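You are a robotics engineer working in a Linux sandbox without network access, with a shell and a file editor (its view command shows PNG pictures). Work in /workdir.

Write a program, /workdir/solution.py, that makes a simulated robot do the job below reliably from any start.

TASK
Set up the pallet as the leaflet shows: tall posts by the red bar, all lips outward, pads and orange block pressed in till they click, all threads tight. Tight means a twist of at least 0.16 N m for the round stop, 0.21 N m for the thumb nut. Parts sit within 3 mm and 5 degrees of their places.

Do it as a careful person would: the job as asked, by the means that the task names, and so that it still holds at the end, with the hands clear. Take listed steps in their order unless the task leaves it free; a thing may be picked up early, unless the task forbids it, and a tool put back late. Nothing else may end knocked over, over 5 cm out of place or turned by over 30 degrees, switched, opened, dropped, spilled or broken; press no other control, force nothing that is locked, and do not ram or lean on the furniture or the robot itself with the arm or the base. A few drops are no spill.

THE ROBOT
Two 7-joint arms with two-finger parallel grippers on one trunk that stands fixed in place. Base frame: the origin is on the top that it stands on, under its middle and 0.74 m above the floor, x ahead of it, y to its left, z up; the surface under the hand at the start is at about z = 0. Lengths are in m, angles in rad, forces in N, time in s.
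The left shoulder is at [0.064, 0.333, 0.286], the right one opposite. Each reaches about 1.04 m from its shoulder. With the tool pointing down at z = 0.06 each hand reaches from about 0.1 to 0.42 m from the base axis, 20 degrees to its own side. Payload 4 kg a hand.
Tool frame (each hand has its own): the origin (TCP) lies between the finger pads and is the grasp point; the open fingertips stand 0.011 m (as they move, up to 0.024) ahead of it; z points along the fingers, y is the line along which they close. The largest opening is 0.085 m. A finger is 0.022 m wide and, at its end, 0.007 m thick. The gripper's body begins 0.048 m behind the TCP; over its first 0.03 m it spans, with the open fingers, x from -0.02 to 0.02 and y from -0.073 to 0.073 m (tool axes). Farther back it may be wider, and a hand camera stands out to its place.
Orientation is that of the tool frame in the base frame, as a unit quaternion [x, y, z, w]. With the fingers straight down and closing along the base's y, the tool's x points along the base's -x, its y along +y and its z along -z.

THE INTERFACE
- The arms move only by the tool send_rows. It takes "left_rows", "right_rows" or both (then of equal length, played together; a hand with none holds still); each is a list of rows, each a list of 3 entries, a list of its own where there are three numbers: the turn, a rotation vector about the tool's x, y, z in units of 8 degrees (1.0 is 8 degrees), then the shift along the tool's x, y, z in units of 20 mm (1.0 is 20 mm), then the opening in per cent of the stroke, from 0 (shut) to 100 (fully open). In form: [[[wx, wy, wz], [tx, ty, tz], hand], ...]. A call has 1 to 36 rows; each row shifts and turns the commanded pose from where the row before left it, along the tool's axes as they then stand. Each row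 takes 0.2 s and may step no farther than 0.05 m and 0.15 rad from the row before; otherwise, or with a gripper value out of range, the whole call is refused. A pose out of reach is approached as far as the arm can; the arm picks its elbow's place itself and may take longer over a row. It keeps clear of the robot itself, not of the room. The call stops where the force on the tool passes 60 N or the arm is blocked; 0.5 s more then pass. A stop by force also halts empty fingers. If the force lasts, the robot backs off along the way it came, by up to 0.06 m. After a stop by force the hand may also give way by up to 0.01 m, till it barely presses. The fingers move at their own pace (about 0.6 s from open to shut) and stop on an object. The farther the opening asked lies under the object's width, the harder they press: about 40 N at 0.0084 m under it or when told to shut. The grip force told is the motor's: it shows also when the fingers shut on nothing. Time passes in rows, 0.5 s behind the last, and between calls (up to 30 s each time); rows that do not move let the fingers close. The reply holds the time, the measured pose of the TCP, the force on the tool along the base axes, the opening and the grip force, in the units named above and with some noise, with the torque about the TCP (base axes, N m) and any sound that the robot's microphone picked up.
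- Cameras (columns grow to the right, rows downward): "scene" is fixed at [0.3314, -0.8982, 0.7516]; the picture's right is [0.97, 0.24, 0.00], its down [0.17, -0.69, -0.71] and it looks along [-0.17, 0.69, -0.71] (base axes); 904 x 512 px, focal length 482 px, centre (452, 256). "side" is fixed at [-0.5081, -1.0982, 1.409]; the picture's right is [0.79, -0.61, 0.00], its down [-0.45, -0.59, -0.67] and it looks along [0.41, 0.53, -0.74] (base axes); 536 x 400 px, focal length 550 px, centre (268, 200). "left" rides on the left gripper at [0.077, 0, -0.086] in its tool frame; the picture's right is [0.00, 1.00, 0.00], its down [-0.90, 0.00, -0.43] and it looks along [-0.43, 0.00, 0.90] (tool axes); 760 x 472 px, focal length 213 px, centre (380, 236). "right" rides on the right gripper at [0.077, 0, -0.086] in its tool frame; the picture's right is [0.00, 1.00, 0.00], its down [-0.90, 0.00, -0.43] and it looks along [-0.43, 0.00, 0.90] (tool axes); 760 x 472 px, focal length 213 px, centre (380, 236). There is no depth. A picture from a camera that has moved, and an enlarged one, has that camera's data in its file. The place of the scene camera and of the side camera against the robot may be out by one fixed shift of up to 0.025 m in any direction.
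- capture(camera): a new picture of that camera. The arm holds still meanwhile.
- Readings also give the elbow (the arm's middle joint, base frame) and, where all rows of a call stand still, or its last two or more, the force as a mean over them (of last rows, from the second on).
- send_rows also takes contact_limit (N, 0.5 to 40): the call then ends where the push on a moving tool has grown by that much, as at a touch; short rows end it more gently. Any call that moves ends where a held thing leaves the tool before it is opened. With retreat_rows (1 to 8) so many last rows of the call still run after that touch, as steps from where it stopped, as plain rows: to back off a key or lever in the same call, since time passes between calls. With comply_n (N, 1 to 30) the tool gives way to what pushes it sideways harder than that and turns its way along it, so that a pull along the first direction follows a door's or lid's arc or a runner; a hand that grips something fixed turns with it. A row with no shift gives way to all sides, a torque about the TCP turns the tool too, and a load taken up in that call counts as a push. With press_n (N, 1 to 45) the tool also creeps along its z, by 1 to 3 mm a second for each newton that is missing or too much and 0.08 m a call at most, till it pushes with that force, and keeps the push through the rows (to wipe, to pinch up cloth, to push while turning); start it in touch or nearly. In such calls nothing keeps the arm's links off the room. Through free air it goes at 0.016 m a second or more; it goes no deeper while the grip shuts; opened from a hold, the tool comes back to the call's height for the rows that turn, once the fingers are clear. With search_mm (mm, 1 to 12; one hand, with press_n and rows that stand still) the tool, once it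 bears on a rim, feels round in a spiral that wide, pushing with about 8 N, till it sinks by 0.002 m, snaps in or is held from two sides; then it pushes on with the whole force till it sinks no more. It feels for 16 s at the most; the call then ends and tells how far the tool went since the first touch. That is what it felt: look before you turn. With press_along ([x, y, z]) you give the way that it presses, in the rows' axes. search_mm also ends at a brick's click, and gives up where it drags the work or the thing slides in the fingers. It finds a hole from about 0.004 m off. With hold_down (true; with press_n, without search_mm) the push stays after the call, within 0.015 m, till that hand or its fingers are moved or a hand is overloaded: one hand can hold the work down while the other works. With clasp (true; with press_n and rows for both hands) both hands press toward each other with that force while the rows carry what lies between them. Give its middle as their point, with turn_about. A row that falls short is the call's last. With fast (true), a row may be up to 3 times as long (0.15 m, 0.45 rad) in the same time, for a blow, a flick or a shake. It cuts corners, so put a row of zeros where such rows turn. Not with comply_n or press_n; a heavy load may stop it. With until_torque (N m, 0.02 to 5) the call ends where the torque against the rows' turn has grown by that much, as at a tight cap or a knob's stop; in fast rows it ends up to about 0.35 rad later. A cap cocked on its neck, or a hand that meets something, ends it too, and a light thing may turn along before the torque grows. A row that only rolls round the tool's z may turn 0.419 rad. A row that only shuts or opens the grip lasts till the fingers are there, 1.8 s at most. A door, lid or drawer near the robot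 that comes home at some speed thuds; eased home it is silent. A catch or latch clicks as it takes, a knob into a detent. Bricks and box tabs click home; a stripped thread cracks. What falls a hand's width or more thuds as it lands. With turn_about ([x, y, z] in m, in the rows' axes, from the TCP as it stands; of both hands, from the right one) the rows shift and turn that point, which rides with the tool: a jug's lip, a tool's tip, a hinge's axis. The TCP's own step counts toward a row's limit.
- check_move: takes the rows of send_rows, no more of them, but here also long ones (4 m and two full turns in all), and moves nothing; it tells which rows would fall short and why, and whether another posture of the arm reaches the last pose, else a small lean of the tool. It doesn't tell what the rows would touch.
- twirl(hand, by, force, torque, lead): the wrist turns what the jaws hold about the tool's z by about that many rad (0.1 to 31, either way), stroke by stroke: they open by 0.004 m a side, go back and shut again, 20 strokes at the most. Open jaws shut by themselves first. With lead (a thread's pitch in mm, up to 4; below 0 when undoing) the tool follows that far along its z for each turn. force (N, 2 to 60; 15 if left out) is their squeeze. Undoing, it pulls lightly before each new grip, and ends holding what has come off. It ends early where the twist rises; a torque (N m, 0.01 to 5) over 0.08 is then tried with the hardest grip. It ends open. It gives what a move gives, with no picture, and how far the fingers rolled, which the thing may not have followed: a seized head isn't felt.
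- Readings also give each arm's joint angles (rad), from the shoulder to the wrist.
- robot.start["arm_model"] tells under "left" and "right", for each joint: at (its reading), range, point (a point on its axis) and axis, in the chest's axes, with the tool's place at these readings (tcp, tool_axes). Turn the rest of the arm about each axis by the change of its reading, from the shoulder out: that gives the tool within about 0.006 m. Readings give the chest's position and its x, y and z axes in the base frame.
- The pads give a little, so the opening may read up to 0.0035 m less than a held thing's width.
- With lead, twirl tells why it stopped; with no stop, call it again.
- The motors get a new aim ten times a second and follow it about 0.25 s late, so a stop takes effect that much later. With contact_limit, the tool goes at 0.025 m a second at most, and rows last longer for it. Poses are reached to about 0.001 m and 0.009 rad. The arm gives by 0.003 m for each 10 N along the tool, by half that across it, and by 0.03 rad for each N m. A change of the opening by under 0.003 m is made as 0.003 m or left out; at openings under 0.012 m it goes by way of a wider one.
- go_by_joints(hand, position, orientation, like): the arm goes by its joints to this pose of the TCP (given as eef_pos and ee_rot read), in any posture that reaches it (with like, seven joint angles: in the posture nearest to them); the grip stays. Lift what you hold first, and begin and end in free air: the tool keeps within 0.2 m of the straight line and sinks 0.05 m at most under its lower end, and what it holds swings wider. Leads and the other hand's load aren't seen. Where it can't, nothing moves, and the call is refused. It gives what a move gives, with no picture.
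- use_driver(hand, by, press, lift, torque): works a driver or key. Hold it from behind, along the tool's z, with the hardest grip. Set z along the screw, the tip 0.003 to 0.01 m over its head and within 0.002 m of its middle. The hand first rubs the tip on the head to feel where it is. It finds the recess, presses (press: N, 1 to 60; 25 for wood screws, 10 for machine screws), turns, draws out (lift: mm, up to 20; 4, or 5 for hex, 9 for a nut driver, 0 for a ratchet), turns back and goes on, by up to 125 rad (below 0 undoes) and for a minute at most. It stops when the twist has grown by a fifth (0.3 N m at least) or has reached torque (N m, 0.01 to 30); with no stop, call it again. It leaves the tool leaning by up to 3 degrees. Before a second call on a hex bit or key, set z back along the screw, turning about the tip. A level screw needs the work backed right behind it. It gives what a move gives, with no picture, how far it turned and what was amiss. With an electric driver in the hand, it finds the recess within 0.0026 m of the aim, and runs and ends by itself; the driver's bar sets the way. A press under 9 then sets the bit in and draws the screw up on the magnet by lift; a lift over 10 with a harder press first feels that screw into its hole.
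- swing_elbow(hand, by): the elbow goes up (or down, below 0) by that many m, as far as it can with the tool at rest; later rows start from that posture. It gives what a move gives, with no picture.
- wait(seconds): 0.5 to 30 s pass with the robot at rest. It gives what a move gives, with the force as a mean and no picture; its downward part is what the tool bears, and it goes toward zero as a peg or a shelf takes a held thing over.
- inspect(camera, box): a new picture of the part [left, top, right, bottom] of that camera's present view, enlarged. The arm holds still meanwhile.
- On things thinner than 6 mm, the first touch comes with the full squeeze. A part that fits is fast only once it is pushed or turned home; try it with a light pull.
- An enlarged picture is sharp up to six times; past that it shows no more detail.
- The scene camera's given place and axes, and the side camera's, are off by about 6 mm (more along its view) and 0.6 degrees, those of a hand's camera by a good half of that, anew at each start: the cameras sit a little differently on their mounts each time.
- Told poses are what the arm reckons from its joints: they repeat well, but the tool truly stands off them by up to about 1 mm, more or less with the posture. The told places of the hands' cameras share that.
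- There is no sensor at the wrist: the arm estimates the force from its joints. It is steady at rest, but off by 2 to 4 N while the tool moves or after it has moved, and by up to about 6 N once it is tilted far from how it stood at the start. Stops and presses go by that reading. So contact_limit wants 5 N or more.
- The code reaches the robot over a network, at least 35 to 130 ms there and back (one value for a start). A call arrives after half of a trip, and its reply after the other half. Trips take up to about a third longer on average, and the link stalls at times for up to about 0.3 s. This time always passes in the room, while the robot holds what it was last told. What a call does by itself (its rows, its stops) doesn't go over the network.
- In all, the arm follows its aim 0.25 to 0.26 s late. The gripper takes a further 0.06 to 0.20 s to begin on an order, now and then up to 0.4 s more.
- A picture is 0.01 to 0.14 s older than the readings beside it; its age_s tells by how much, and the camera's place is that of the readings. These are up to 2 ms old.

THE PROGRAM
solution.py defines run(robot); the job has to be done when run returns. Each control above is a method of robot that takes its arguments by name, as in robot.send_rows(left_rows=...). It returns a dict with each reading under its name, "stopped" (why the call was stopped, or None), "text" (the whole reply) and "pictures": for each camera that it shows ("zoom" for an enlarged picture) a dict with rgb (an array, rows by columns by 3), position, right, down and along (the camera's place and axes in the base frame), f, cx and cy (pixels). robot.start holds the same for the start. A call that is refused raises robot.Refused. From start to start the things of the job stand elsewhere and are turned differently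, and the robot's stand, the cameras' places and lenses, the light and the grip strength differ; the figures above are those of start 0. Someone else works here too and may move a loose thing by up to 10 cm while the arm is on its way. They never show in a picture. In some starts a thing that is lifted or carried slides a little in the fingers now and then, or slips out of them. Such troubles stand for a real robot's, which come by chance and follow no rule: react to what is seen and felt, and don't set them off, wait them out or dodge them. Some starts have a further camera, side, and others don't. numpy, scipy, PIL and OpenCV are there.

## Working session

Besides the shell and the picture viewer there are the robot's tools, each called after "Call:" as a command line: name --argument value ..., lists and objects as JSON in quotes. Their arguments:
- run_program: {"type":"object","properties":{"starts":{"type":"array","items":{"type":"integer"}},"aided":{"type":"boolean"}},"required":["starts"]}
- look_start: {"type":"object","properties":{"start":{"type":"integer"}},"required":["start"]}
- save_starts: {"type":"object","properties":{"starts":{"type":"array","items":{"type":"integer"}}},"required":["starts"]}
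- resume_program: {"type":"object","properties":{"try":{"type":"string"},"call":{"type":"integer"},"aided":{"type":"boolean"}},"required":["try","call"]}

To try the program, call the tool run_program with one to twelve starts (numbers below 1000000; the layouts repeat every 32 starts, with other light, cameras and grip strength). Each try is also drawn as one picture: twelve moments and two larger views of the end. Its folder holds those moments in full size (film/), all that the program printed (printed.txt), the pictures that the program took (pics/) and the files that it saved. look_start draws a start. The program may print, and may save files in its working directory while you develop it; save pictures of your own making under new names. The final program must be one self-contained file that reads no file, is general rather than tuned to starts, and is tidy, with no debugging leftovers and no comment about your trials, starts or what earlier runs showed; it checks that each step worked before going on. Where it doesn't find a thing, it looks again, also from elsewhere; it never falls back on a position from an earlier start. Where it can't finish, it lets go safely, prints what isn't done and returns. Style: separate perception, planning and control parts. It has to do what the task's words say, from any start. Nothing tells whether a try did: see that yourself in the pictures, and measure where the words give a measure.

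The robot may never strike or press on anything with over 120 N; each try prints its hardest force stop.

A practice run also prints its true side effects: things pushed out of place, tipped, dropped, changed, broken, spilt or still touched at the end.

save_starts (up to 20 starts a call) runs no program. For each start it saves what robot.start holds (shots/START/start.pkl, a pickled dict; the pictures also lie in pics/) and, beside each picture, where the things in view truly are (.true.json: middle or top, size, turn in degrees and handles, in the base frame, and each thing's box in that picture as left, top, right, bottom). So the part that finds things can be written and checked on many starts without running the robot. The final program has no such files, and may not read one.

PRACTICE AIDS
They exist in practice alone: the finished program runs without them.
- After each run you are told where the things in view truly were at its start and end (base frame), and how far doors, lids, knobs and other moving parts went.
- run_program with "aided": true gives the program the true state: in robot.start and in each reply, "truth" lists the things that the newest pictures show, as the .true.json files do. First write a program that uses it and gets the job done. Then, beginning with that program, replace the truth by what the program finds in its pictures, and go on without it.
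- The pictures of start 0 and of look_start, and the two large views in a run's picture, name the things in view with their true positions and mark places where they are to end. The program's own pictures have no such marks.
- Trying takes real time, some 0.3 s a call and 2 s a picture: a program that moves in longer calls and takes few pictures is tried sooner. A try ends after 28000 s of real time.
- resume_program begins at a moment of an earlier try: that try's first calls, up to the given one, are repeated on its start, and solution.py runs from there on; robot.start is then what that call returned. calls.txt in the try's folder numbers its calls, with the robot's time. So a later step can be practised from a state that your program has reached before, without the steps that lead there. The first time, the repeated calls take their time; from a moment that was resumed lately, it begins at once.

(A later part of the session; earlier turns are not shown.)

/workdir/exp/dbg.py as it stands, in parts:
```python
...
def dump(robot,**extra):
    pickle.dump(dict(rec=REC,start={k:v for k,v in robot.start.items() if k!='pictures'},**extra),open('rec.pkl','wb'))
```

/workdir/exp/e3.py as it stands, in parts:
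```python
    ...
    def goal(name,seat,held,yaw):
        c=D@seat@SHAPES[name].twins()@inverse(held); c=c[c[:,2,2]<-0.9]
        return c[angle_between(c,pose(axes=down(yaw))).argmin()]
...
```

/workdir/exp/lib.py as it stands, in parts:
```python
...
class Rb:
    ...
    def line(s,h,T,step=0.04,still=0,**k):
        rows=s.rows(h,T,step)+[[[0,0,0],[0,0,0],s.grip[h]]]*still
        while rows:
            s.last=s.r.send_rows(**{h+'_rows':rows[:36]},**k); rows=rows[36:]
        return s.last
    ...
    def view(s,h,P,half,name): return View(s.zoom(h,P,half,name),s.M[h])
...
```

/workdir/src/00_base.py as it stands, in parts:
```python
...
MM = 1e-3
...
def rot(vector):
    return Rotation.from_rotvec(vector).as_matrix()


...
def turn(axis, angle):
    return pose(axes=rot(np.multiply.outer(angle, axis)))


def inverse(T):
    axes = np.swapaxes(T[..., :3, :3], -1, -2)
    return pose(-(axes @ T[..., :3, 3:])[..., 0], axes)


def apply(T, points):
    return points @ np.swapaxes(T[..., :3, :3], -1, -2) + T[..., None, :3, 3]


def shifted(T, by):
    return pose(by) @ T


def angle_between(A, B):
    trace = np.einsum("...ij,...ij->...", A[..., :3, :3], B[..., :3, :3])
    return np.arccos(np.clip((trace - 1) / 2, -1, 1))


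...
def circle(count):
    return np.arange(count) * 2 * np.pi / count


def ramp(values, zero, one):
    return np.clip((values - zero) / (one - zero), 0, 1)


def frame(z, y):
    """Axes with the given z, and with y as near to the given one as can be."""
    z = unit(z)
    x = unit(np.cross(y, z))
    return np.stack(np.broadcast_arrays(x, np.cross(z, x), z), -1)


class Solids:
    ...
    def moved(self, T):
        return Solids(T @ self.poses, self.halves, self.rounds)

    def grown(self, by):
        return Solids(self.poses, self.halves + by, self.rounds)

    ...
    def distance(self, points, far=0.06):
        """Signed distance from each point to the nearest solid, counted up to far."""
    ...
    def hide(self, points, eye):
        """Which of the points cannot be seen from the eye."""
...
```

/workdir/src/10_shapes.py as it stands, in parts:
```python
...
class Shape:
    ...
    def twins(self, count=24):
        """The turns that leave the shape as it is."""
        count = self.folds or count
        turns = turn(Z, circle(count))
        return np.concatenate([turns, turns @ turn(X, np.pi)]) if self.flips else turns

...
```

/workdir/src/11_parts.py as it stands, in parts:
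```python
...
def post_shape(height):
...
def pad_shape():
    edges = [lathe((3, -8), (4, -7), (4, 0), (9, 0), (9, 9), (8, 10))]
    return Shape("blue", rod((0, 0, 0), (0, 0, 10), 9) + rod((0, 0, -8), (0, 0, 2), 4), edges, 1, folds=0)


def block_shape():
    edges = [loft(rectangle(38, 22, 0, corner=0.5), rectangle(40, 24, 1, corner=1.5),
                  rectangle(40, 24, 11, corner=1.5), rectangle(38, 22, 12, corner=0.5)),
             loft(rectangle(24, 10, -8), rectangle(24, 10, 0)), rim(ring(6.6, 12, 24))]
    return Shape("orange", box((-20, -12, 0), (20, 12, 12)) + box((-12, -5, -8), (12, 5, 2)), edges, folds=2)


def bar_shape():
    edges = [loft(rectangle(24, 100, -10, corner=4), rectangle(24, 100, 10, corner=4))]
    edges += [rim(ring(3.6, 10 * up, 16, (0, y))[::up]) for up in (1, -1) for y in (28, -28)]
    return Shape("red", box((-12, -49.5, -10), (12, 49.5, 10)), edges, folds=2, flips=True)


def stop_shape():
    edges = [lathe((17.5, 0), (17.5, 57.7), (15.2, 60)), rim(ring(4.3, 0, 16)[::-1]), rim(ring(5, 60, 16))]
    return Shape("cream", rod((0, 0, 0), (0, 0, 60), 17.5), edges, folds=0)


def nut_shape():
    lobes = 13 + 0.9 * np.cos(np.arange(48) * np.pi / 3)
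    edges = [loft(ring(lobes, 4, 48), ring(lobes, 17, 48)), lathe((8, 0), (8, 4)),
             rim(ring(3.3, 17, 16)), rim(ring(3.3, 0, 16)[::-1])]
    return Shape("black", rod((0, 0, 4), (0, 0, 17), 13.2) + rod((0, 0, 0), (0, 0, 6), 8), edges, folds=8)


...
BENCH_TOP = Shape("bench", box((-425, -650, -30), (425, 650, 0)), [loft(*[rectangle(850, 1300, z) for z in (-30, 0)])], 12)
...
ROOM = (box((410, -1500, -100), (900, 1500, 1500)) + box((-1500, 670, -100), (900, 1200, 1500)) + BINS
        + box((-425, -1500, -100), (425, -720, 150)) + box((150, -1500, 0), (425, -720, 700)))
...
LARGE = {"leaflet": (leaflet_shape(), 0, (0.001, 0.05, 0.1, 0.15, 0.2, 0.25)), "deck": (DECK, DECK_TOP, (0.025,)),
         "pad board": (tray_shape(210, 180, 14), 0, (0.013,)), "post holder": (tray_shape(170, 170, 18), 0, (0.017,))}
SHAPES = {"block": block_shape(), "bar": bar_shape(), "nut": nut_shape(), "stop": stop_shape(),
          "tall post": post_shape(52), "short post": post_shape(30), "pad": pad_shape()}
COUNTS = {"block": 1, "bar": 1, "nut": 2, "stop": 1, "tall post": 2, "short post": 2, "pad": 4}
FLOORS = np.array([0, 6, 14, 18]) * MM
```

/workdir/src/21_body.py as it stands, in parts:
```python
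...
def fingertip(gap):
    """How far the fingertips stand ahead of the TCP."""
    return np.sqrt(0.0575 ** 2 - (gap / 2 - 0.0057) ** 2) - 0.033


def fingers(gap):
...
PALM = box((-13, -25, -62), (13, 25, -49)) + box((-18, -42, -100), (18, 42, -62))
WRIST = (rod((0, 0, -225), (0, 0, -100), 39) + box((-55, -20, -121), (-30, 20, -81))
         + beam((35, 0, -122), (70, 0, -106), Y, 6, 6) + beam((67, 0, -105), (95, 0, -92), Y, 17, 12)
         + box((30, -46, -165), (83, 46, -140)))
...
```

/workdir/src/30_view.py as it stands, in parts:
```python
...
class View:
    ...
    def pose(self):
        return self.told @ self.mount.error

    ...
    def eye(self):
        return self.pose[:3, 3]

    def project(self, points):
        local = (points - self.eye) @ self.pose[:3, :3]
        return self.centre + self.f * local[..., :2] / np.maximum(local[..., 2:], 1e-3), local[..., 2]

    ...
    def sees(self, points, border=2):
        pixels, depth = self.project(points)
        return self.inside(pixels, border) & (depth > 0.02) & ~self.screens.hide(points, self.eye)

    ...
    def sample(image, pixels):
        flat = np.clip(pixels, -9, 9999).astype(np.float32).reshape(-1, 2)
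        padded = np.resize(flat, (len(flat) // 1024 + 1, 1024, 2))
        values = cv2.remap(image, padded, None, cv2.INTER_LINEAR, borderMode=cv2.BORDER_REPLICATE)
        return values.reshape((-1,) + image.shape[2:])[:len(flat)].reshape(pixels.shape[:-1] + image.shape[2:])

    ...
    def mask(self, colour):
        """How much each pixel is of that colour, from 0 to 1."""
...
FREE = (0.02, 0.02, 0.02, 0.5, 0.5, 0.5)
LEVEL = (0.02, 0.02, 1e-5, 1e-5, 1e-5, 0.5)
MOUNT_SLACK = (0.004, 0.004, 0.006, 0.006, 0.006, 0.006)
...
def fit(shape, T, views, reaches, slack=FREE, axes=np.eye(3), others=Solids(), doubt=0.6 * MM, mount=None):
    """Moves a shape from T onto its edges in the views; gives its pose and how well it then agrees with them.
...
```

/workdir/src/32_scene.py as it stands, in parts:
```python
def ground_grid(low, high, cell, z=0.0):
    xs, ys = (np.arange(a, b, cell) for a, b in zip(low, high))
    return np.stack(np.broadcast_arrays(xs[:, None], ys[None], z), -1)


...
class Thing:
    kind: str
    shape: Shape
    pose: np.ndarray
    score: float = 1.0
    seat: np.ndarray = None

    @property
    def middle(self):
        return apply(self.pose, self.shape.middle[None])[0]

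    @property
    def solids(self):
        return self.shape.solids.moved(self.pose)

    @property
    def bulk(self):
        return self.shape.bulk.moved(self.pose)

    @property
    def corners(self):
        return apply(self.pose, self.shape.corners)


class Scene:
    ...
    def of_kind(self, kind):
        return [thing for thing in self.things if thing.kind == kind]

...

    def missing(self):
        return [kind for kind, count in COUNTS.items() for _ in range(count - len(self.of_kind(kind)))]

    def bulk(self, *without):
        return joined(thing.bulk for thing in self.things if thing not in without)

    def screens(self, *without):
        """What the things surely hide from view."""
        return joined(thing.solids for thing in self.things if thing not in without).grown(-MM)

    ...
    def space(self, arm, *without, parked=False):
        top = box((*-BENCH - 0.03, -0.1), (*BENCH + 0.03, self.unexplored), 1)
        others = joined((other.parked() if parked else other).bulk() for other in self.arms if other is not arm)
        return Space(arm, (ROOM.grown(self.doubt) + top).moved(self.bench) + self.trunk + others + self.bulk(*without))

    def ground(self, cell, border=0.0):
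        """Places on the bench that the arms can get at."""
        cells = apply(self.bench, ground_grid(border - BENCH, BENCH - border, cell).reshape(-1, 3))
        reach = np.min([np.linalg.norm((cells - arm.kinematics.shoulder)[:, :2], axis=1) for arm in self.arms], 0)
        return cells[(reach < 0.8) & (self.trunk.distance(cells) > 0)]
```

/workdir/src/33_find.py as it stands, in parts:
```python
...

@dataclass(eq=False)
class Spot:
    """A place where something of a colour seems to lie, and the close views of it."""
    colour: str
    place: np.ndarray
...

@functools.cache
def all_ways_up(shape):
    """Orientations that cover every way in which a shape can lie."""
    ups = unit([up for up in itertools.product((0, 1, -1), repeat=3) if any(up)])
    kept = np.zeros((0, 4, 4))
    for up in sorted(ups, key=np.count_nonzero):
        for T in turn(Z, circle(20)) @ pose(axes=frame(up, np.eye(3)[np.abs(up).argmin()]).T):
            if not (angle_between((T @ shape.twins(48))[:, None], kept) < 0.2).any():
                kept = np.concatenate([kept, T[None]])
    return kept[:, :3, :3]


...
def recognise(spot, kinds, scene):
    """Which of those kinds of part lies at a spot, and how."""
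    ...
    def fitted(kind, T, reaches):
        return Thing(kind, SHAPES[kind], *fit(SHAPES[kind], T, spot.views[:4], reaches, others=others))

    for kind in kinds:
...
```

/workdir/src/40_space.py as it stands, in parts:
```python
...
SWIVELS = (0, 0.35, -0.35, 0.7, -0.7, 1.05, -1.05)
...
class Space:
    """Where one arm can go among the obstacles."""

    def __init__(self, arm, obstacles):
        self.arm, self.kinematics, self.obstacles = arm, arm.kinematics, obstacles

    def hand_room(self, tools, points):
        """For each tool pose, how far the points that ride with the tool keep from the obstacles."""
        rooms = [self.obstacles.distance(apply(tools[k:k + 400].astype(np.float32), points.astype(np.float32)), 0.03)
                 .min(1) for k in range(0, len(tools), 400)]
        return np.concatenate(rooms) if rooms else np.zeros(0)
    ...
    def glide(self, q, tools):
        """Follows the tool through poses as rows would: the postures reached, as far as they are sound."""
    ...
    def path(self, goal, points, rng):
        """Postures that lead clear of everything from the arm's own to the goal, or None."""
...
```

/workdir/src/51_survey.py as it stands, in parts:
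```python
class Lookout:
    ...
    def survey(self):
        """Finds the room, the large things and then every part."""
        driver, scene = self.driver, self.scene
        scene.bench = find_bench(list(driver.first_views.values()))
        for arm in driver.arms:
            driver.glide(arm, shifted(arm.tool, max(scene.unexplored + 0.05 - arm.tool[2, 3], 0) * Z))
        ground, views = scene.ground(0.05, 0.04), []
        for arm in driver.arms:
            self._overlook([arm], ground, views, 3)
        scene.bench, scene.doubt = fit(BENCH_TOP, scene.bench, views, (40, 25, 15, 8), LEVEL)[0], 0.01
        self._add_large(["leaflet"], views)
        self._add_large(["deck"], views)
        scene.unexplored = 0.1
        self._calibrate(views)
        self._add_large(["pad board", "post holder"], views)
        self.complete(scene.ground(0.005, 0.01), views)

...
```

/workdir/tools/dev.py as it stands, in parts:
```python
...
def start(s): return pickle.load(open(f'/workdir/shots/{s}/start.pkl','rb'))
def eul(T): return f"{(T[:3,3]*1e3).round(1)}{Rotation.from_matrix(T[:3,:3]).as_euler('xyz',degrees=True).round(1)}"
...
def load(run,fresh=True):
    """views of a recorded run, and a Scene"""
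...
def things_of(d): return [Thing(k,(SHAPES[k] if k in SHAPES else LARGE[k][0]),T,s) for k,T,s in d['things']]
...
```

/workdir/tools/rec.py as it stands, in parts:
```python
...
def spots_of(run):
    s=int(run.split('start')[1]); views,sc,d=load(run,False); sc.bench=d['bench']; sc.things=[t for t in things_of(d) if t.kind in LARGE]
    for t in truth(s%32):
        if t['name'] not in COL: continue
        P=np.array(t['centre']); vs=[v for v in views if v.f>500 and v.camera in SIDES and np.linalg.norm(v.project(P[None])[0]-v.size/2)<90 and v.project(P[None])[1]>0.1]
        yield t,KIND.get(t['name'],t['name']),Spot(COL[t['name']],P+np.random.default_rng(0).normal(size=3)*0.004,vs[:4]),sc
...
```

```bash
cd /workdir
python3 - <<'E'
p='/workdir/src/11_parts.py'; s=open(p).read()
a=s.index('SHAPES = {')
s=s[:a]+'''FLOORS = np.array([0, 6, 14, 18]) * MM
LOBES = turn(Z, np.pi / 8)[:3, :3]


@dataclass(eq=False)
class Kind:
    """A sort of part. Lengths are in mm."""
    shape: Shape
    count: int
    pinches: list       # where fingers can press: closing axis, width, middle, half breadth and half height
    rests: list         # how it can be set down: which way is then up, and how shaky that is
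    entry: float        # how far above its seat it meets its hole or stud
    sunk: float         # how far above its seat it may stay under a light push
    fussy: float = 1.0  # how much a leaning hand is to be shunned when it is put in
    clicks: bool = False
    pitch: float = 0.0
    torque: float = 0.0


def post_kind(height):
    return Kind(post_shape(height), 2, [(X, 34, height / 2 * Z, 19, height / 2), (Y, 38, height / 2 * Z, 17, height / 2)],
                [(Z, 1.2), (X, 0), (-X, 0), (Y, 0), (-Y, 0)], entry=12, sunk=2)


KINDS = {
    "block": Kind(block_shape(), 1, [(Y, 24, 6 * Z, 18, 5), (X, 40, 6 * Z, 10, 5)], [(Z, 1), (X, 1.5), (-Z, 0)],
                  entry=8, sunk=4, fussy=4, clicks=True),
    "bar": Kind(bar_shape(), 1, [(X, 24, 0 * Z, 45, 10), (Z, 20, 0 * Z, 45, 12)], [(Z, 0), (X, 0), (Y, 2)],
                entry=32, sunk=2, fussy=2),
    "nut": Kind(nut_shape(), 2, [(LOBES @ X, 26, 10.5 * Z, 5, 6.5)], [(Z, 0), (LOBES @ X, 1)],
                entry=12, sunk=9, fussy=2, pitch=1.0, torque=0.42),
    "stop": Kind(stop_shape(), 1, [(X, 35, 29 * Z, 0, 28)], [(Z, 0.5), (X, 1)],
                 entry=16, sunk=13, pitch=1.25, torque=0.38),
    "tall post": post_kind(52),
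    "short post": post_kind(30),
    "pad": Kind(pad_shape(), 4, [(X, 18, 4.5 * Z, 0, 4.5)], [(Z, 1), (X, 0.5)], entry=8, sunk=5, fussy=6, clicks=True),
}
SHAPES = {name: kind.shape for name, kind in KINDS.items()}
'''
open(p,'w').write(s)
p='/workdir/src/32_scene.py'; s=open(p).read()
s=s.replace("return [kind for kind, count in COUNTS.items() for _ in range(count - len(self.of_kind(kind)))]","return [name for name, kind in KINDS.items() for _ in range(kind.count - len(self.of_kind(name)))]")
s=s.replace('''    score: float = 1.0
    seat: np.ndarray = None
''','''    score: float = 1.0
    base: "Thing" = None
''')
s=s.replace('''@dataclass(eq=False)
class Thing:
''','''@dataclass(eq=False)
class Thing:
    """Something on the bench; base is what it has been mounted on."""
''')
s=s.replace('''    def missing(self):''','''    def move(self, thing, T):
        """Gives a thing a new pose, and takes along what is mounted on it."""
        for other in self.things:
            if other.base is thing:
                self.move(other, T @ inverse(thing.pose) @ other.pose)
        thing.pose = T

    def missing(self):''')
s=s.replace('''    def ground(self''','''    def around(self, place, radius, cell=0.005):
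        ground = self.ground(cell, 0.01)
        return ground[np.linalg.norm((ground - place)[:, :2], axis=1) < radius]

    def ground(self''')
open(p,'w').write(s)
p='/workdir/src/21_body.py'; s=open(p).read()
a=s.index('@functools.cache\ndef hand_skin'); b=s.index('@dataclass(eq=False)\nclass Arm')
s=s[:a]+'''@functools.cache
def hand_skin(gap_mm, spacing, shut_mm=None):
    """Points over the hand, closer together on the fingers; with shut_mm also over the way that they close."""
    parts = fingers(gap_mm * MM)
    points = [parts[[0, 1, 5, 6]].skin(spacing), (parts[[2, 3, 4, 7, 8, 9]] + (PALM + WRIST).grown(3 * MM)).skin(2.2 * spacing)]
    if shut_mm:
        points.append(fingers(shut_mm * MM)[[0, 5]].skin(spacing))
    return np.concatenate(points)


'''+s[b:]
open(p,'w').write(s)
p='/workdir/src/33_find.py'; s=open(p).read()
s=s.replace('''        return Thing(kind, SHAPES[kind], *fit(SHAPES[kind], T, spot.views[:4], reaches, others=others))
''','''        thing = Thing(kind, SHAPES[kind], *fit(SHAPES[kind], T, spot.views[:4], reaches, others=others))
        return replace(thing, score=thing.score - 0.3 * ramp(thing.corners[:, 2].min(), -3 * MM, -8 * MM))
''')
s+='''

def gone(thing, view, scene):
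    """Whether a view shows that a thing is no longer where it was."""
    points = thing.solids.grown(-2.5 * MM).skin(max(thing.shape.radius / 6, 3 * MM))
    seen = view.sees(points) & ~(scene.screens(thing).grown(3 * MM) + view.screens.grown(4 * MM)).hide(points, view.eye)
    if seen.mean() < 0.4 or np.linalg.norm(thing.middle - view.eye) > 0.45:
        return False
    return view.sample(view.mask(thing.shape.colour), view.project(points[seen])[0]).mean() < 0.35


def track(thing, view, scene, slack, axes=np.eye(3), reach=4):
    """Fits a thing to one close view, from where it is thought to be."""
    reaches = [step for step in (12, 8, 6, 4, 3, 2, 1.2, 0.8, 0.6) if step <= reach]
    return fit(thing.shape, thing.pose, [view], reaches, slack, axes, scene.screens(thing).grown(MM), 0.15 * MM)
'''
open(p,'w').write(s)
E
cat > src/42_grasp.py <<'E'


DOWN = np.diag([-1.0, 1, -1])
SLACK_MM = 10
BACK_OFF, RISE = 0.05, 0.065


@dataclass
class Grasps:
    """Poses of the tool in a part's frame, with the width between the fingers (mm) and how poor the hold is."""
    poses: np.ndarray
    widths: np.ndarray
    costs: np.ndarray

    def __getitem__(self, which):
        return Grasps(self.poses[which], self.widths[which], self.costs[which])


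def tip_places(contact, axes, floors, offset):
    """The best places for the fingertips (mm) on the contact points, for each way of keeping off the floors."""
    reach = np.abs(contact).max() + 14
    tips = ground_grid((offset - 14, -reach), (offset + 14.1, reach), 1 + (reach > 30)).reshape(-1, 3)[:, [0, 2, 1]]
    local = (contact @ axes)[None] - tips[:, None]
    inside = np.minimum(11 - np.abs(local[..., 0]), np.minimum(-local[..., 2], local[..., 2] + 33))
    cover, bite = ramp(inside, 0, 3), inside.max(1)
    middle = cover @ contact / np.maximum(cover.sum(1), 1e-6)[:, None]
    costs = (3 * ramp(bite, 7, 1.5) ** 2 + 1.2 * (1 - cover.sum(1) / cover.sum(1).max()) ** 2
             + np.abs(middle[:, 0]) / 25 - middle[:, 2] / 100 + np.where(bite < 2.5, np.inf, 0))
    ends = np.stack([(tips + side * 11 * X) @ axes.T for side in (1, -1)])
    clear = [level - (ends @ normal).max(0) for normal, level in floors if normal @ axes[:, 2] > 0.45]
    chosen = set()
    for needs in itertools.product((-np.inf, -2, 2.3), repeat=len(clear)):
        fits = np.all([room >= need for room, need in zip(clear, needs)] + [np.isfinite(costs)], 0)
        if fits.any():
            chosen.add(np.where(fits, costs + (0.2 if offset else 0.01) * np.abs(tips[:, 0] - offset), np.inf).argmin())
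    return [(tips[k] @ axes.T, costs[k]) for k in sorted(chosen)]


@functools.cache
def grasps_for(name):
    """A part's grasps: each of its pinches, come at from all round the closing axis."""
    kind, found = KINDS[name], []
    for axis, width, middle, breadth, height in kind.pinches:
        pinch = pose(middle * MM, frame(X if abs(axis[2]) else Z, axis))
        contact = np.array([(u, 0, v) for u in np.linspace(-breadth, breadth, 2 * int(breadth / 3) + 1)
                            for v in np.linspace(-height, height, 15)])
        corners = apply(inverse(pinch), kind.shape.corners) / MM
        floors = [(normal, (corners @ normal).max()) for normal in (X, -X, Z, -Z)]
        if middle[2] and corners[:, 2].min() < -middle[2] - 1:
            floors.append((-Z, middle[2]))
        near_part = np.concatenate([hand_skin(width + SLACK_MM, 0.004), fingers(width * MM)[[4, 9]].skin(0.004)])
        for step in range(24 if kind.shape.folds == 1 else 13):
            axes = rot(step * np.pi / 12 * Y) @ DOWN
            for offset in (0, 0.36 * max(breadth, 11), -0.36 * max(breadth, 11))[:1 if step % 6 else 3]:
                for tip, cost in tip_places(contact, axes, floors, offset):
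                    tool = pinch @ pose(tip * MM - fingertip(width * MM) * axes[:, 2], axes)
                    for either in (tool, tool @ turn(Z, np.pi)):
                        if kind.shape.solids.distance(apply(either, near_part)).min() > 2 * MM:
                            found.append((either, width, cost))
    return Grasps(*map(np.array, zip(*found)))


def set_down(name, place):
    """The poses in which a part can be left at a place on the bench, and how shaky each is."""
    shape, options = SHAPES[name], []
    for up, shaky in KINDS[name].rests:
        axes = frame(up, np.eye(3)[np.abs(up).argmin()]).T
        for yaw in circle(8 if shape.folds or not up[2] else 1):
            R = rot(yaw * Z) @ axes
            options.append((pose(place - R @ shape.middle * (1, 1, 0) - (shape.corners @ R[2]).min() * Z, R), shaky))
    return options


def free_places(scene, thing, count):
    """Roomy places on the bench, in easy reach, the best first."""
    ground = scene.ground(0.02, 0.09)
    room = (scene.bulk(thing) + scene.trunk).distance(ground + 0.012 * Z, 0.13)
    reach = np.array([np.linalg.norm((ground - arm.kinematics.shoulder)[:, :2], axis=1) for arm in scene.arms])
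    worth = (20 * room - 4 * np.abs(reach - 0.45).min(0) - np.abs(reach - 0.45).max(0)
             - np.linalg.norm(ground - thing.middle, axis=1) - 3 * ramp(apply(inverse(scene.bench), ground)[:, 0], 0.1, 0.3))
    worth[room < min(thing.shape.radius + 0.02, 0.05)] = -np.inf
    places = []
    while len(places) < count and np.isfinite(worth.max()):
        places.append(ground[worth.argmax()])
        away = np.linalg.norm(ground - places[-1], axis=1)
        worth = np.where(away < 0.07, -np.inf, worth - 0.5 * ramp(away, 0.3, 0))
    return places


@dataclass
class Reach:
    """How an arm gets at a part: the tool's pose there, and its postures when drawn back and when raised."""
    arm: Arm
    tool: np.ndarray
    drawn_back: np.ndarray
    raised: np.ndarray


class Stop:
    """A pose that a part may have on its way, and what it costs each arm to hold it there with each grasp."""

    def __init__(self, spaces, shape, T, grasps, cost=0.0, fussy=0.5, drop=0.0, rise=RISE, rough=False):
        self.spaces, self.pose, self.grasps, self.cost, self.rise = spaces, T, grasps, cost, rise
        tools = (T @ shape.twins(12 if rough else 24))[:, None] @ grasps.poses
        self.tools, costs = tools, np.full((len(spaces),) + tools.shape[:2], np.inf)
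        lean = np.arccos(np.clip(-tools[..., 2, 2], -1, 1))
        for width in np.unique(grasps.widths).tolist():
            where = np.nonzero((lean < 1.06) & (grasps.widths == width))
            skin = hand_skin(width + SLACK_MM, 0.011 if rough else 0.005, width)
            lift = np.maximum(1.7 * MM - apply(tools[where], skin[ConvexHull(skin).vertices])[..., 2].min(1), 0)
            tools[where] = shifted(tools[where], lift[:, None] * Z)
            where, lift = tuple(index[lift <= drop] for index in where), lift[lift <= drop]
            arms = np.array([space.postures(tools[where], False, SWIVELS[:3] if rough else SWIVELS)[1] for space in spaces])
            for space, own, total in zip(spaces, arms, costs):
                room = np.zeros(len(own))
                room[np.isfinite(own)] = space.hand_room(tools[where][np.isfinite(own)], skin, floor=False)
                total[where] = (own + np.where(room > 1.2 * MM, 2 * ramp(room, 6 * MM, MM) ** 2, np.inf) + 0.4 * lift / MM
                                + fussy * (lean[where] / 0.8) ** 2 + 1.5 * ramp(lean[where], 0.8, 1.05))
        self.options = costs

    @property
    def costs(self):
        return self.options.min(1)

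    def reach(self, arm, grasp):
        """Checks the best way for that arm and grasp in full; strikes it out and gives None if it fails."""
        space, width = self.spaces[arm], int(self.grasps.widths[grasp])
        twin = self.options[arm, :, grasp].argmin()
        tool = self.tools[twin, grasp]
        back = tool @ pose(np.linspace(0, -BACK_OFF, 7)[:, None] * Z)
        up = shifted(tool, np.linspace(0, self.rise, 9)[:, None] * Z)
        if (space.hand_room(back, hand_skin(width + SLACK_MM, 0.004), floor=False).min() > MM
                and space.hand_room(up, hand_skin(width, 0.004), floor=False).min() > MM):
            for swivel in SWIVELS:
                (q,), (cost,) = space.postures(tool[None], swivels=(swivel,))
                ways = [space.glide(q, line[::2]) if cost < 2.5 else [] for line in (back, up)]
                if [len(way) for way in ways] == [4, 5]:
                    return Reach(space.arm, tool, ways[0][-1], ways[1][-1])
        self.options[arm, twin, grasp] = np.inf
        return None


REGRASP = 4.0


class Route:
    """Plans how a part gets to its seat, if need be by setting it down and taking it anew."""

    def __init__(self, scene, thing, seat, shunned=()):
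        """Without a seat, the part is only to be cleared out of the way."""
        self.scene, self.thing, self.seat = scene, thing, seat
        self.kind, self.grasps = KINDS[thing.kind], grasps_for(thing.kind)
        self.spaces = [scene.space(arm, thing, parked=True) for arm in scene.arms]
        self.places, self.stops, self.values = free_places(scene, thing, 12), [], np.zeros(0)
        self.goal = self._goal(self.grasps) if seat is not None else None
        self.start = Stop(self.spaces, thing.shape, thing.pose, self.grasps, drop=0.4 * MM)
        for arm, tool in shunned:
            alike = ramp(angle_between(self.start.tools, tool), 1.0, 0.2) * (np.linalg.norm(tool[:3, 3] - thing.middle) < 0.06)
            self.start.options[scene.arms.index(arm)] += 3 * alike

    def _goal(self, grasps):
        return Stop(self.spaces, self.thing.shape, self.seat, grasps, fussy=self.kind.fussy, rise=RISE + self.kind.entry * MM / 2)

    def _stop(self, T, shaky, grasps):
        drop = 5 * MM if shaky < 1 else MM
        return Stop(self.spaces, self.thing.shape, T, grasps, shaky + REGRASP, drop=drop, rough=True)

    def _widen(self, count):
        """Takes more places to set the part down into account, and finds what remains to be done from each."""
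        self.stops += [self._stop(T, shaky, self.grasps) for place in self.places[:count]
                       for T, shaky in set_down(self.thing.kind, place)]
        self.places = self.places[count:]
        self.values = np.array([np.inf if self.goal else stop.cost for stop in self.stops])
        for _ in range(3 if self.goal else 0):
            onward = self._onward().min(0) + self.grasps.costs
            self.values = np.array([stop.cost + (stop.costs + onward).min() for stop in self.stops])

    def _onward(self):
        """For each stop and, last, the seat: the cost of bringing the part there with each grasp, and on."""
        last = self.goal.costs if self.goal else np.full(self.start.costs.shape, np.inf)
        return np.array([stop.costs + value for stop, value in zip(self.stops, self.values)] + [last])

    def first_leg(self):
        """How to pick the part up: the reach, the grasp, and the cost of the whole route; None if there is none."""
        for count, good in ((0, 1.9 * REGRASP), (3, 7 * REGRASP), (9, np.inf)):
            self._widen(count)
            for _ in range(300):
                totals = self._onward() + self.start.costs + self.grasps.costs
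                k, arm, grasp = np.unravel_index(totals.argmin(), totals.shape)
                if not totals.min() < good:
                    break
                pick = self.start.reach(arm, grasp)
                if pick and (self.stops + [self.goal])[k].reach(arm, grasp):
                    log("plan", pick.arm.side, "direct" if k == len(self.stops) else eul(self.stops[k].pose), "cost", totals.min().round(1),
                        "grasp", eul(self.grasps.poses[grasp]), self.grasps.costs[grasp].round(1), "pick", self.start.costs[arm, grasp].round(1))
                    self.next = k
                    return pick, self.grasps[[grasp]], totals.min()
        return None

    def second_leg(self, arm, held, aside=False):
        """Where to take the part as it is now held: the reach, and whether that is at the seat."""
        index = self.scene.arms.index(arm)

        def choices():
            if self.goal and self.next == len(self.stops) and not aside:
                yield self._goal(held), True
            for count in (0 if self.stops else 3, 9):
                self._widen(count)
                for k in np.argsort(np.minimum(self.values, 99) + [stop.costs[index].min() for stop in self.stops]
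                                    - 99 * (np.arange(len(self.stops)) == self.next) * (not aside)):
                    yield self._stop(self.stops[k].pose, self.stops[k].cost - REGRASP, held), False

        for stop, is_seat in choices():
            while np.isfinite(stop.costs[index, 0]):
                reach = stop.reach(index, 0)
                if reach:
                    return reach, is_seat
        return None, False


def plan_turning(scene, thing, seat):
    """How to screw a part down from above: the arm, its posture, the tool on the seated part, and the stroke."""
    kind, step, best = KINDS[thing.kind], np.pi / 12, (0, None)
    width, top = kind.pinches[0][1], kind.shape.corners[:, 2].max()
    level = top - min(0.72 * top, 0.024) + fingertip(width * MM)
    tools = seat @ pose(level * Z, rot(-circle(24)[:, None] * Z) @ DOWN)
    for arm in scene.arms:
        space = scene.space(arm, thing, parked=True)
        skin = hand_skin(width + 16, 0.004, width)
        room = np.minimum(space.hand_room(tools, skin), space.hand_room(shifted(tools, 0.012 * Z), skin))
        postures, costs = space.postures(shifted(tools, 0.012 * Z))
        for first in np.flatnonzero(np.isfinite(costs)):
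            arc = (first + np.arange(13)) % 24
            arc = arc[:np.append(room[arc] > 2.5 * MM, False).argmin()]
            way = space.glide(postures[first], tools[arc])
            stroke = min((len(way) - 2) * step, 2.5, 2.5 - abs(way[-1][6]) + len(way) * step) if way else 0
            raised = space.glide(postures[first], shifted(tools[first], np.array([0.03, 0.06])[:, None] * Z))
            worth = stroke - 0.4 * costs[first] - 0.2 * abs(way[len(way) // 2][6]) + 2 if stroke > 0.4 else 0
            if worth > best[0] and len(raised) == 2:
                best = worth, (arm, raised[-1], tools[first], stroke)
    return best[1]
E
python3 - <<'E'
p='/workdir/src/40_space.py'; s=open(p).read()
s=s.replace('''    def __init__(self, arm, obstacles):
        self.arm, self.kinematics, self.obstacles = arm, arm.kinematics, obstacles

    def hand_room(self, tools, points):
        """For each tool pose, how far the points that ride with the tool keep from the obstacles."""
        rooms = [self.obstacles.distance(apply(tools[k:k + 400].astype(np.float32), points.astype(np.float32)), 0.03)
                 .min(1) for k in range(0, len(tools), 400)]''','''    def __init__(self, arm, floor, standing):
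        self.arm, self.kinematics, self.standing, self.obstacles = arm, arm.kinematics, standing, floor + standing

    def hand_room(self, tools, points, floor=True):
        """For each tool pose, how far the points that ride with the tool keep from the obstacles."""
        obstacles = self.obstacles if floor else self.standing
        rooms = [obstacles.distance(apply(tools[k:k + 400].astype(np.float32), points.astype(np.float32)), 0.03).min(1)
                 for k in range(0, len(tools), 400)]''')
open(p,'w').write(s)
p='/workdir/src/32_scene.py'; s=open(p).read()
s=s.replace("return Space(arm, (ROOM.grown(self.doubt) + top).moved(self.bench) + self.trunk + others + self.bulk(*without))","return Space(arm, top.moved(self.bench), ROOM.grown(self.doubt).moved(self.bench) + self.trunk + others + self.bulk(*without))")
open(p,'w').write(s)
p='/workdir/src/51_survey.py'; s=open(p).read()
s=s.replace("fit(BENCH_TOP, scene.bench, views, (40, 25, 15, 8), LEVEL)[0], 0.01","fit(BENCH_TOP, scene.bench, views, (40, 25, 15, 8), LEVEL, doubt=2 * MM)[0], 0.01")
open(p,'w').write(s)
p='/workdir/src/30_view.py'; s=open(p).read()
s=s.replace("LEVEL = (0.02, 0.02, 1e-5, 1e-5, 1e-5, 0.5)","LEVEL = (0.02, 0.02, 1e-6, 1e-6, 1e-6, 0.5)")
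open(p,'w').write(s)
E
cat > tools/plan.py <<'E'
exec(open('/workdir/tools/rec.py').read().split("if __name__")[0])
def log(*a): print('     ',*a)
def scene_of(run):
    f=f'runs/{run}/scene.pkl'
    views,sc,d=load(run,False); sc.bench=d['bench']; sc.doubt=0.01; sc.unexplored=0
    if not os.path.exists(f):
        L=[(t.kind,t.pose,1) for t in things_of(d) if t.kind in LARGE]
        for t,kind,sp,s2 in spots_of(run):
            if len(sp.views)>=2: th=recognise(sp,[kind],s2); L.append((kind,th.pose,th.score))
        pickle.dump(L,open(f,'wb'))
    sc.things=things_of(dict(things=pickle.load(open(f,'rb')))); sc.deck.pose[2,3]=0.026; sc.bench[2,3]=0
    return sc
def steps(sc):
    deck=sc.deck
    yield 'block',deck,pose((-0.008,0,0)); yield 'bar',deck,pose((-0.128,0,0.01))
    for y in (1,-1): yield 'nut',deck,pose((-0.128,y*0.028,0.02))
    yield 'stop',deck,pose((0.112,0,0))
    for k,x in (('tall post',-0.068),('short post',0.052)):
        for y in (1,-1): yield k,deck,pose((x,y*0.056,0),rot((1-y)*np.pi/2*Z))
    for p in sc.of_kind('tall post')+sc.of_kind('short post'): yield 'pad',p,pose((0,-0.003,p.shape.corners[:,2].max()-0.02))
if __name__=='__main__':
  for k in KINDS: t0=time.time(); print(k,len(grasps_for(k).costs),round(time.time()-t0,1),end='; ')
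  for run in sys.argv[1:]:
    _l=log; log=lambda *a:None; sc=scene_of(run); log=_l; print(run)
    for kind,base,seat in steps(sc):
        loose=[t for t in sc.of_kind(kind) if t.base is None]
        if not loose: continue
        th=loose[0]; S=base.pose@seat; print('  ',kind,eul(th.pose))
        for n in range(5):
            t0=time.time(); r=Route(sc,th,S); leg=r.first_leg()
            if leg is None: print('      NO PLAN',round(time.time()-t0,1)); break
            reach,seated=r.second_leg(leg[0].arm,leg[1]); 
            if time.time()-t0>4: print('      slow',round(time.time()-t0,1))
            if seated: break
            th.pose=reach.tool@inverse(leg[1].poses[0]); th.pose[2,3]-=th.corners[:,2].min()
        th.pose=S; th.base=base
        if KINDS[kind].pitch: p=plan_turning(sc,th,S); print('      turn',p and (p[0].side,p[1],p[3]))
E
export PYTHONPATH=$PYTHONPATH:tools OMP_NUM_THREADS=1; python3 tools/plan.py 013_start11 2>&1 | grep -v -i "gimbal\|def eul" | sed 's/  */ /g'
```

```text
 t0=time.time(); r=Route(sc,th,S); leg=r.first_leg()
block 300 0.2; bar 104 0.3; nut 152 0.1; stop 40 0.0; tall post 52 0.1; short post 106 0.2; pad 154 0.1; 013_start11
 block [ 477.8 -545. 8. ][ 0. 0. 56.8]
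 plan right direct cost 2.3 grasp [ 0. -4.6 27.2][180. 15. -90.] 0.4 pick 0.1
 bar [ 372.1 -358.6 12. ][-79.1 90. 0. ]
 NO PLAN 2.9
 nut [ 351.7 -600.3 15.9][ 90.3 -11.5 -2.3]
 plan right direct cost 4.0 grasp [ 5.8 -14.1 27.1][-180. 45. -67.5] 0.4 pick 0.7
 turn ('left', array([ 1.6 , 0.542, -0.001, 1.728, 0. , 0.872, -1.134]), 2.5)
 nut [ 405.6 -265.1 0. ][ 0. 0. -85.7]
 plan left direct cost 0.9 grasp [-1.5 3.7 27. ][-180. 0. -67.5] 0.0 pick 0.0
 turn ('left', array([ 1.591, 0.648, -0. , 1.522, 0. , 0.972, 0.708]), 2.356194490192345)
 stop [ 172.6 -480. 19.2][-89.5 10.1 38.6]
 plan right [ 223.5 -757.7 17.5][ 0. -90. 0.] cost 6.7 grasp [ 0. -13.3 37.5][-0. 60. 90.] -0.2 pick 0.4
 plan right direct cost 1.3 grasp [ 0. -9.4 55.4][180. 45. -90.] -0.2 pick 0.5
 turn ('left', array([ 1.121, 0.653, -0. , 1.472, 0. , 1.017, -1.178]), 2.5)
 tall post [312.6 175.4 18. ][ 0. 0. -84.2]
 NO PLAN 2.9
 tall post [408.7 12. 12. ][ -0. 0. 158.2]
 plan left direct cost 0.8 grasp [ 0. -4.8 50.2][180. -30. 90.] -0.1 pick 0.2
 short post [223.2 166.3 18. ][ 0. 0. -84.1]
 plan right [439.9 320.8 12. ][ 0. 0. -0.] cost 8.1 grasp [ 0. -3.7 29.5][180. -30. 90.] 0.0 pick 0.6
 NO PLAN 3.2
 short post [225.9 -13.7 19. ][90. -0. -2.1]
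 NO PLAN 3.2
 pad [ 244.6 -401.8 14. ][ -0. -0. -94.3]
 plan left direct cost 3.5 grasp [ 0. -1.4 28.9][180. -15. 90.] 0.9 pick 1.0
 pad [ 240.1 -451.8 14. ][ -0. -0. -87.2]
 plan right [ 193.5 -757.7 8. ][ 0. 0. 90.] cost 24.0 grasp [ 0. -1.4 28.9][180. 15. -90.] 0.9 pick 1.2
 plan right [ 193.5 -757.7 8. ][ 0. 0. 90.] cost 21.9 grasp [ 0. 0. 22.4][180. 0. 90.] -0.0 pick 0.0
 plan right [ 193.5 -757.7 8. ][ 0. 0. 90.] cost 21.9 grasp [ 0. 0. 22.4][180. 0. 90.] -0.0 pick 0.0
 plan right [ 193.5 -757.7 8. ][ 0. 0. 90.] cost 21.9 grasp [ 0. 0. 22.4][180. 0. 90.] -0.0 pick 0.0
 plan right [ 193.5 -757.7 8. ][ 0. 0. 90.] cost 21.9 grasp [ 0. 0. 22.4][180. 0. 90.] -0.0 pick 0.0
 pad [ 235.5 -501.6 14. ][ 0. 0. 83.8]
 plan right direct cost 3.5 grasp [ 0. -1.4 28.9][180. 15. -90.] 0.9 pick 1.0
 pad [ 309.6 -652.5 8. ][ -0. -0. -89.1]
 plan right [ 396.5 -258.9 8. ][ 0. 0. 90.] cost 6.1 grasp [ 0. 0. 22.4][180. 0. 90.] -0.0 pick 0.0
 plan left direct cost 1.1 grasp [ 0. 4. 27.4][180. 0. -90.] 0.4 pick 0.0
```

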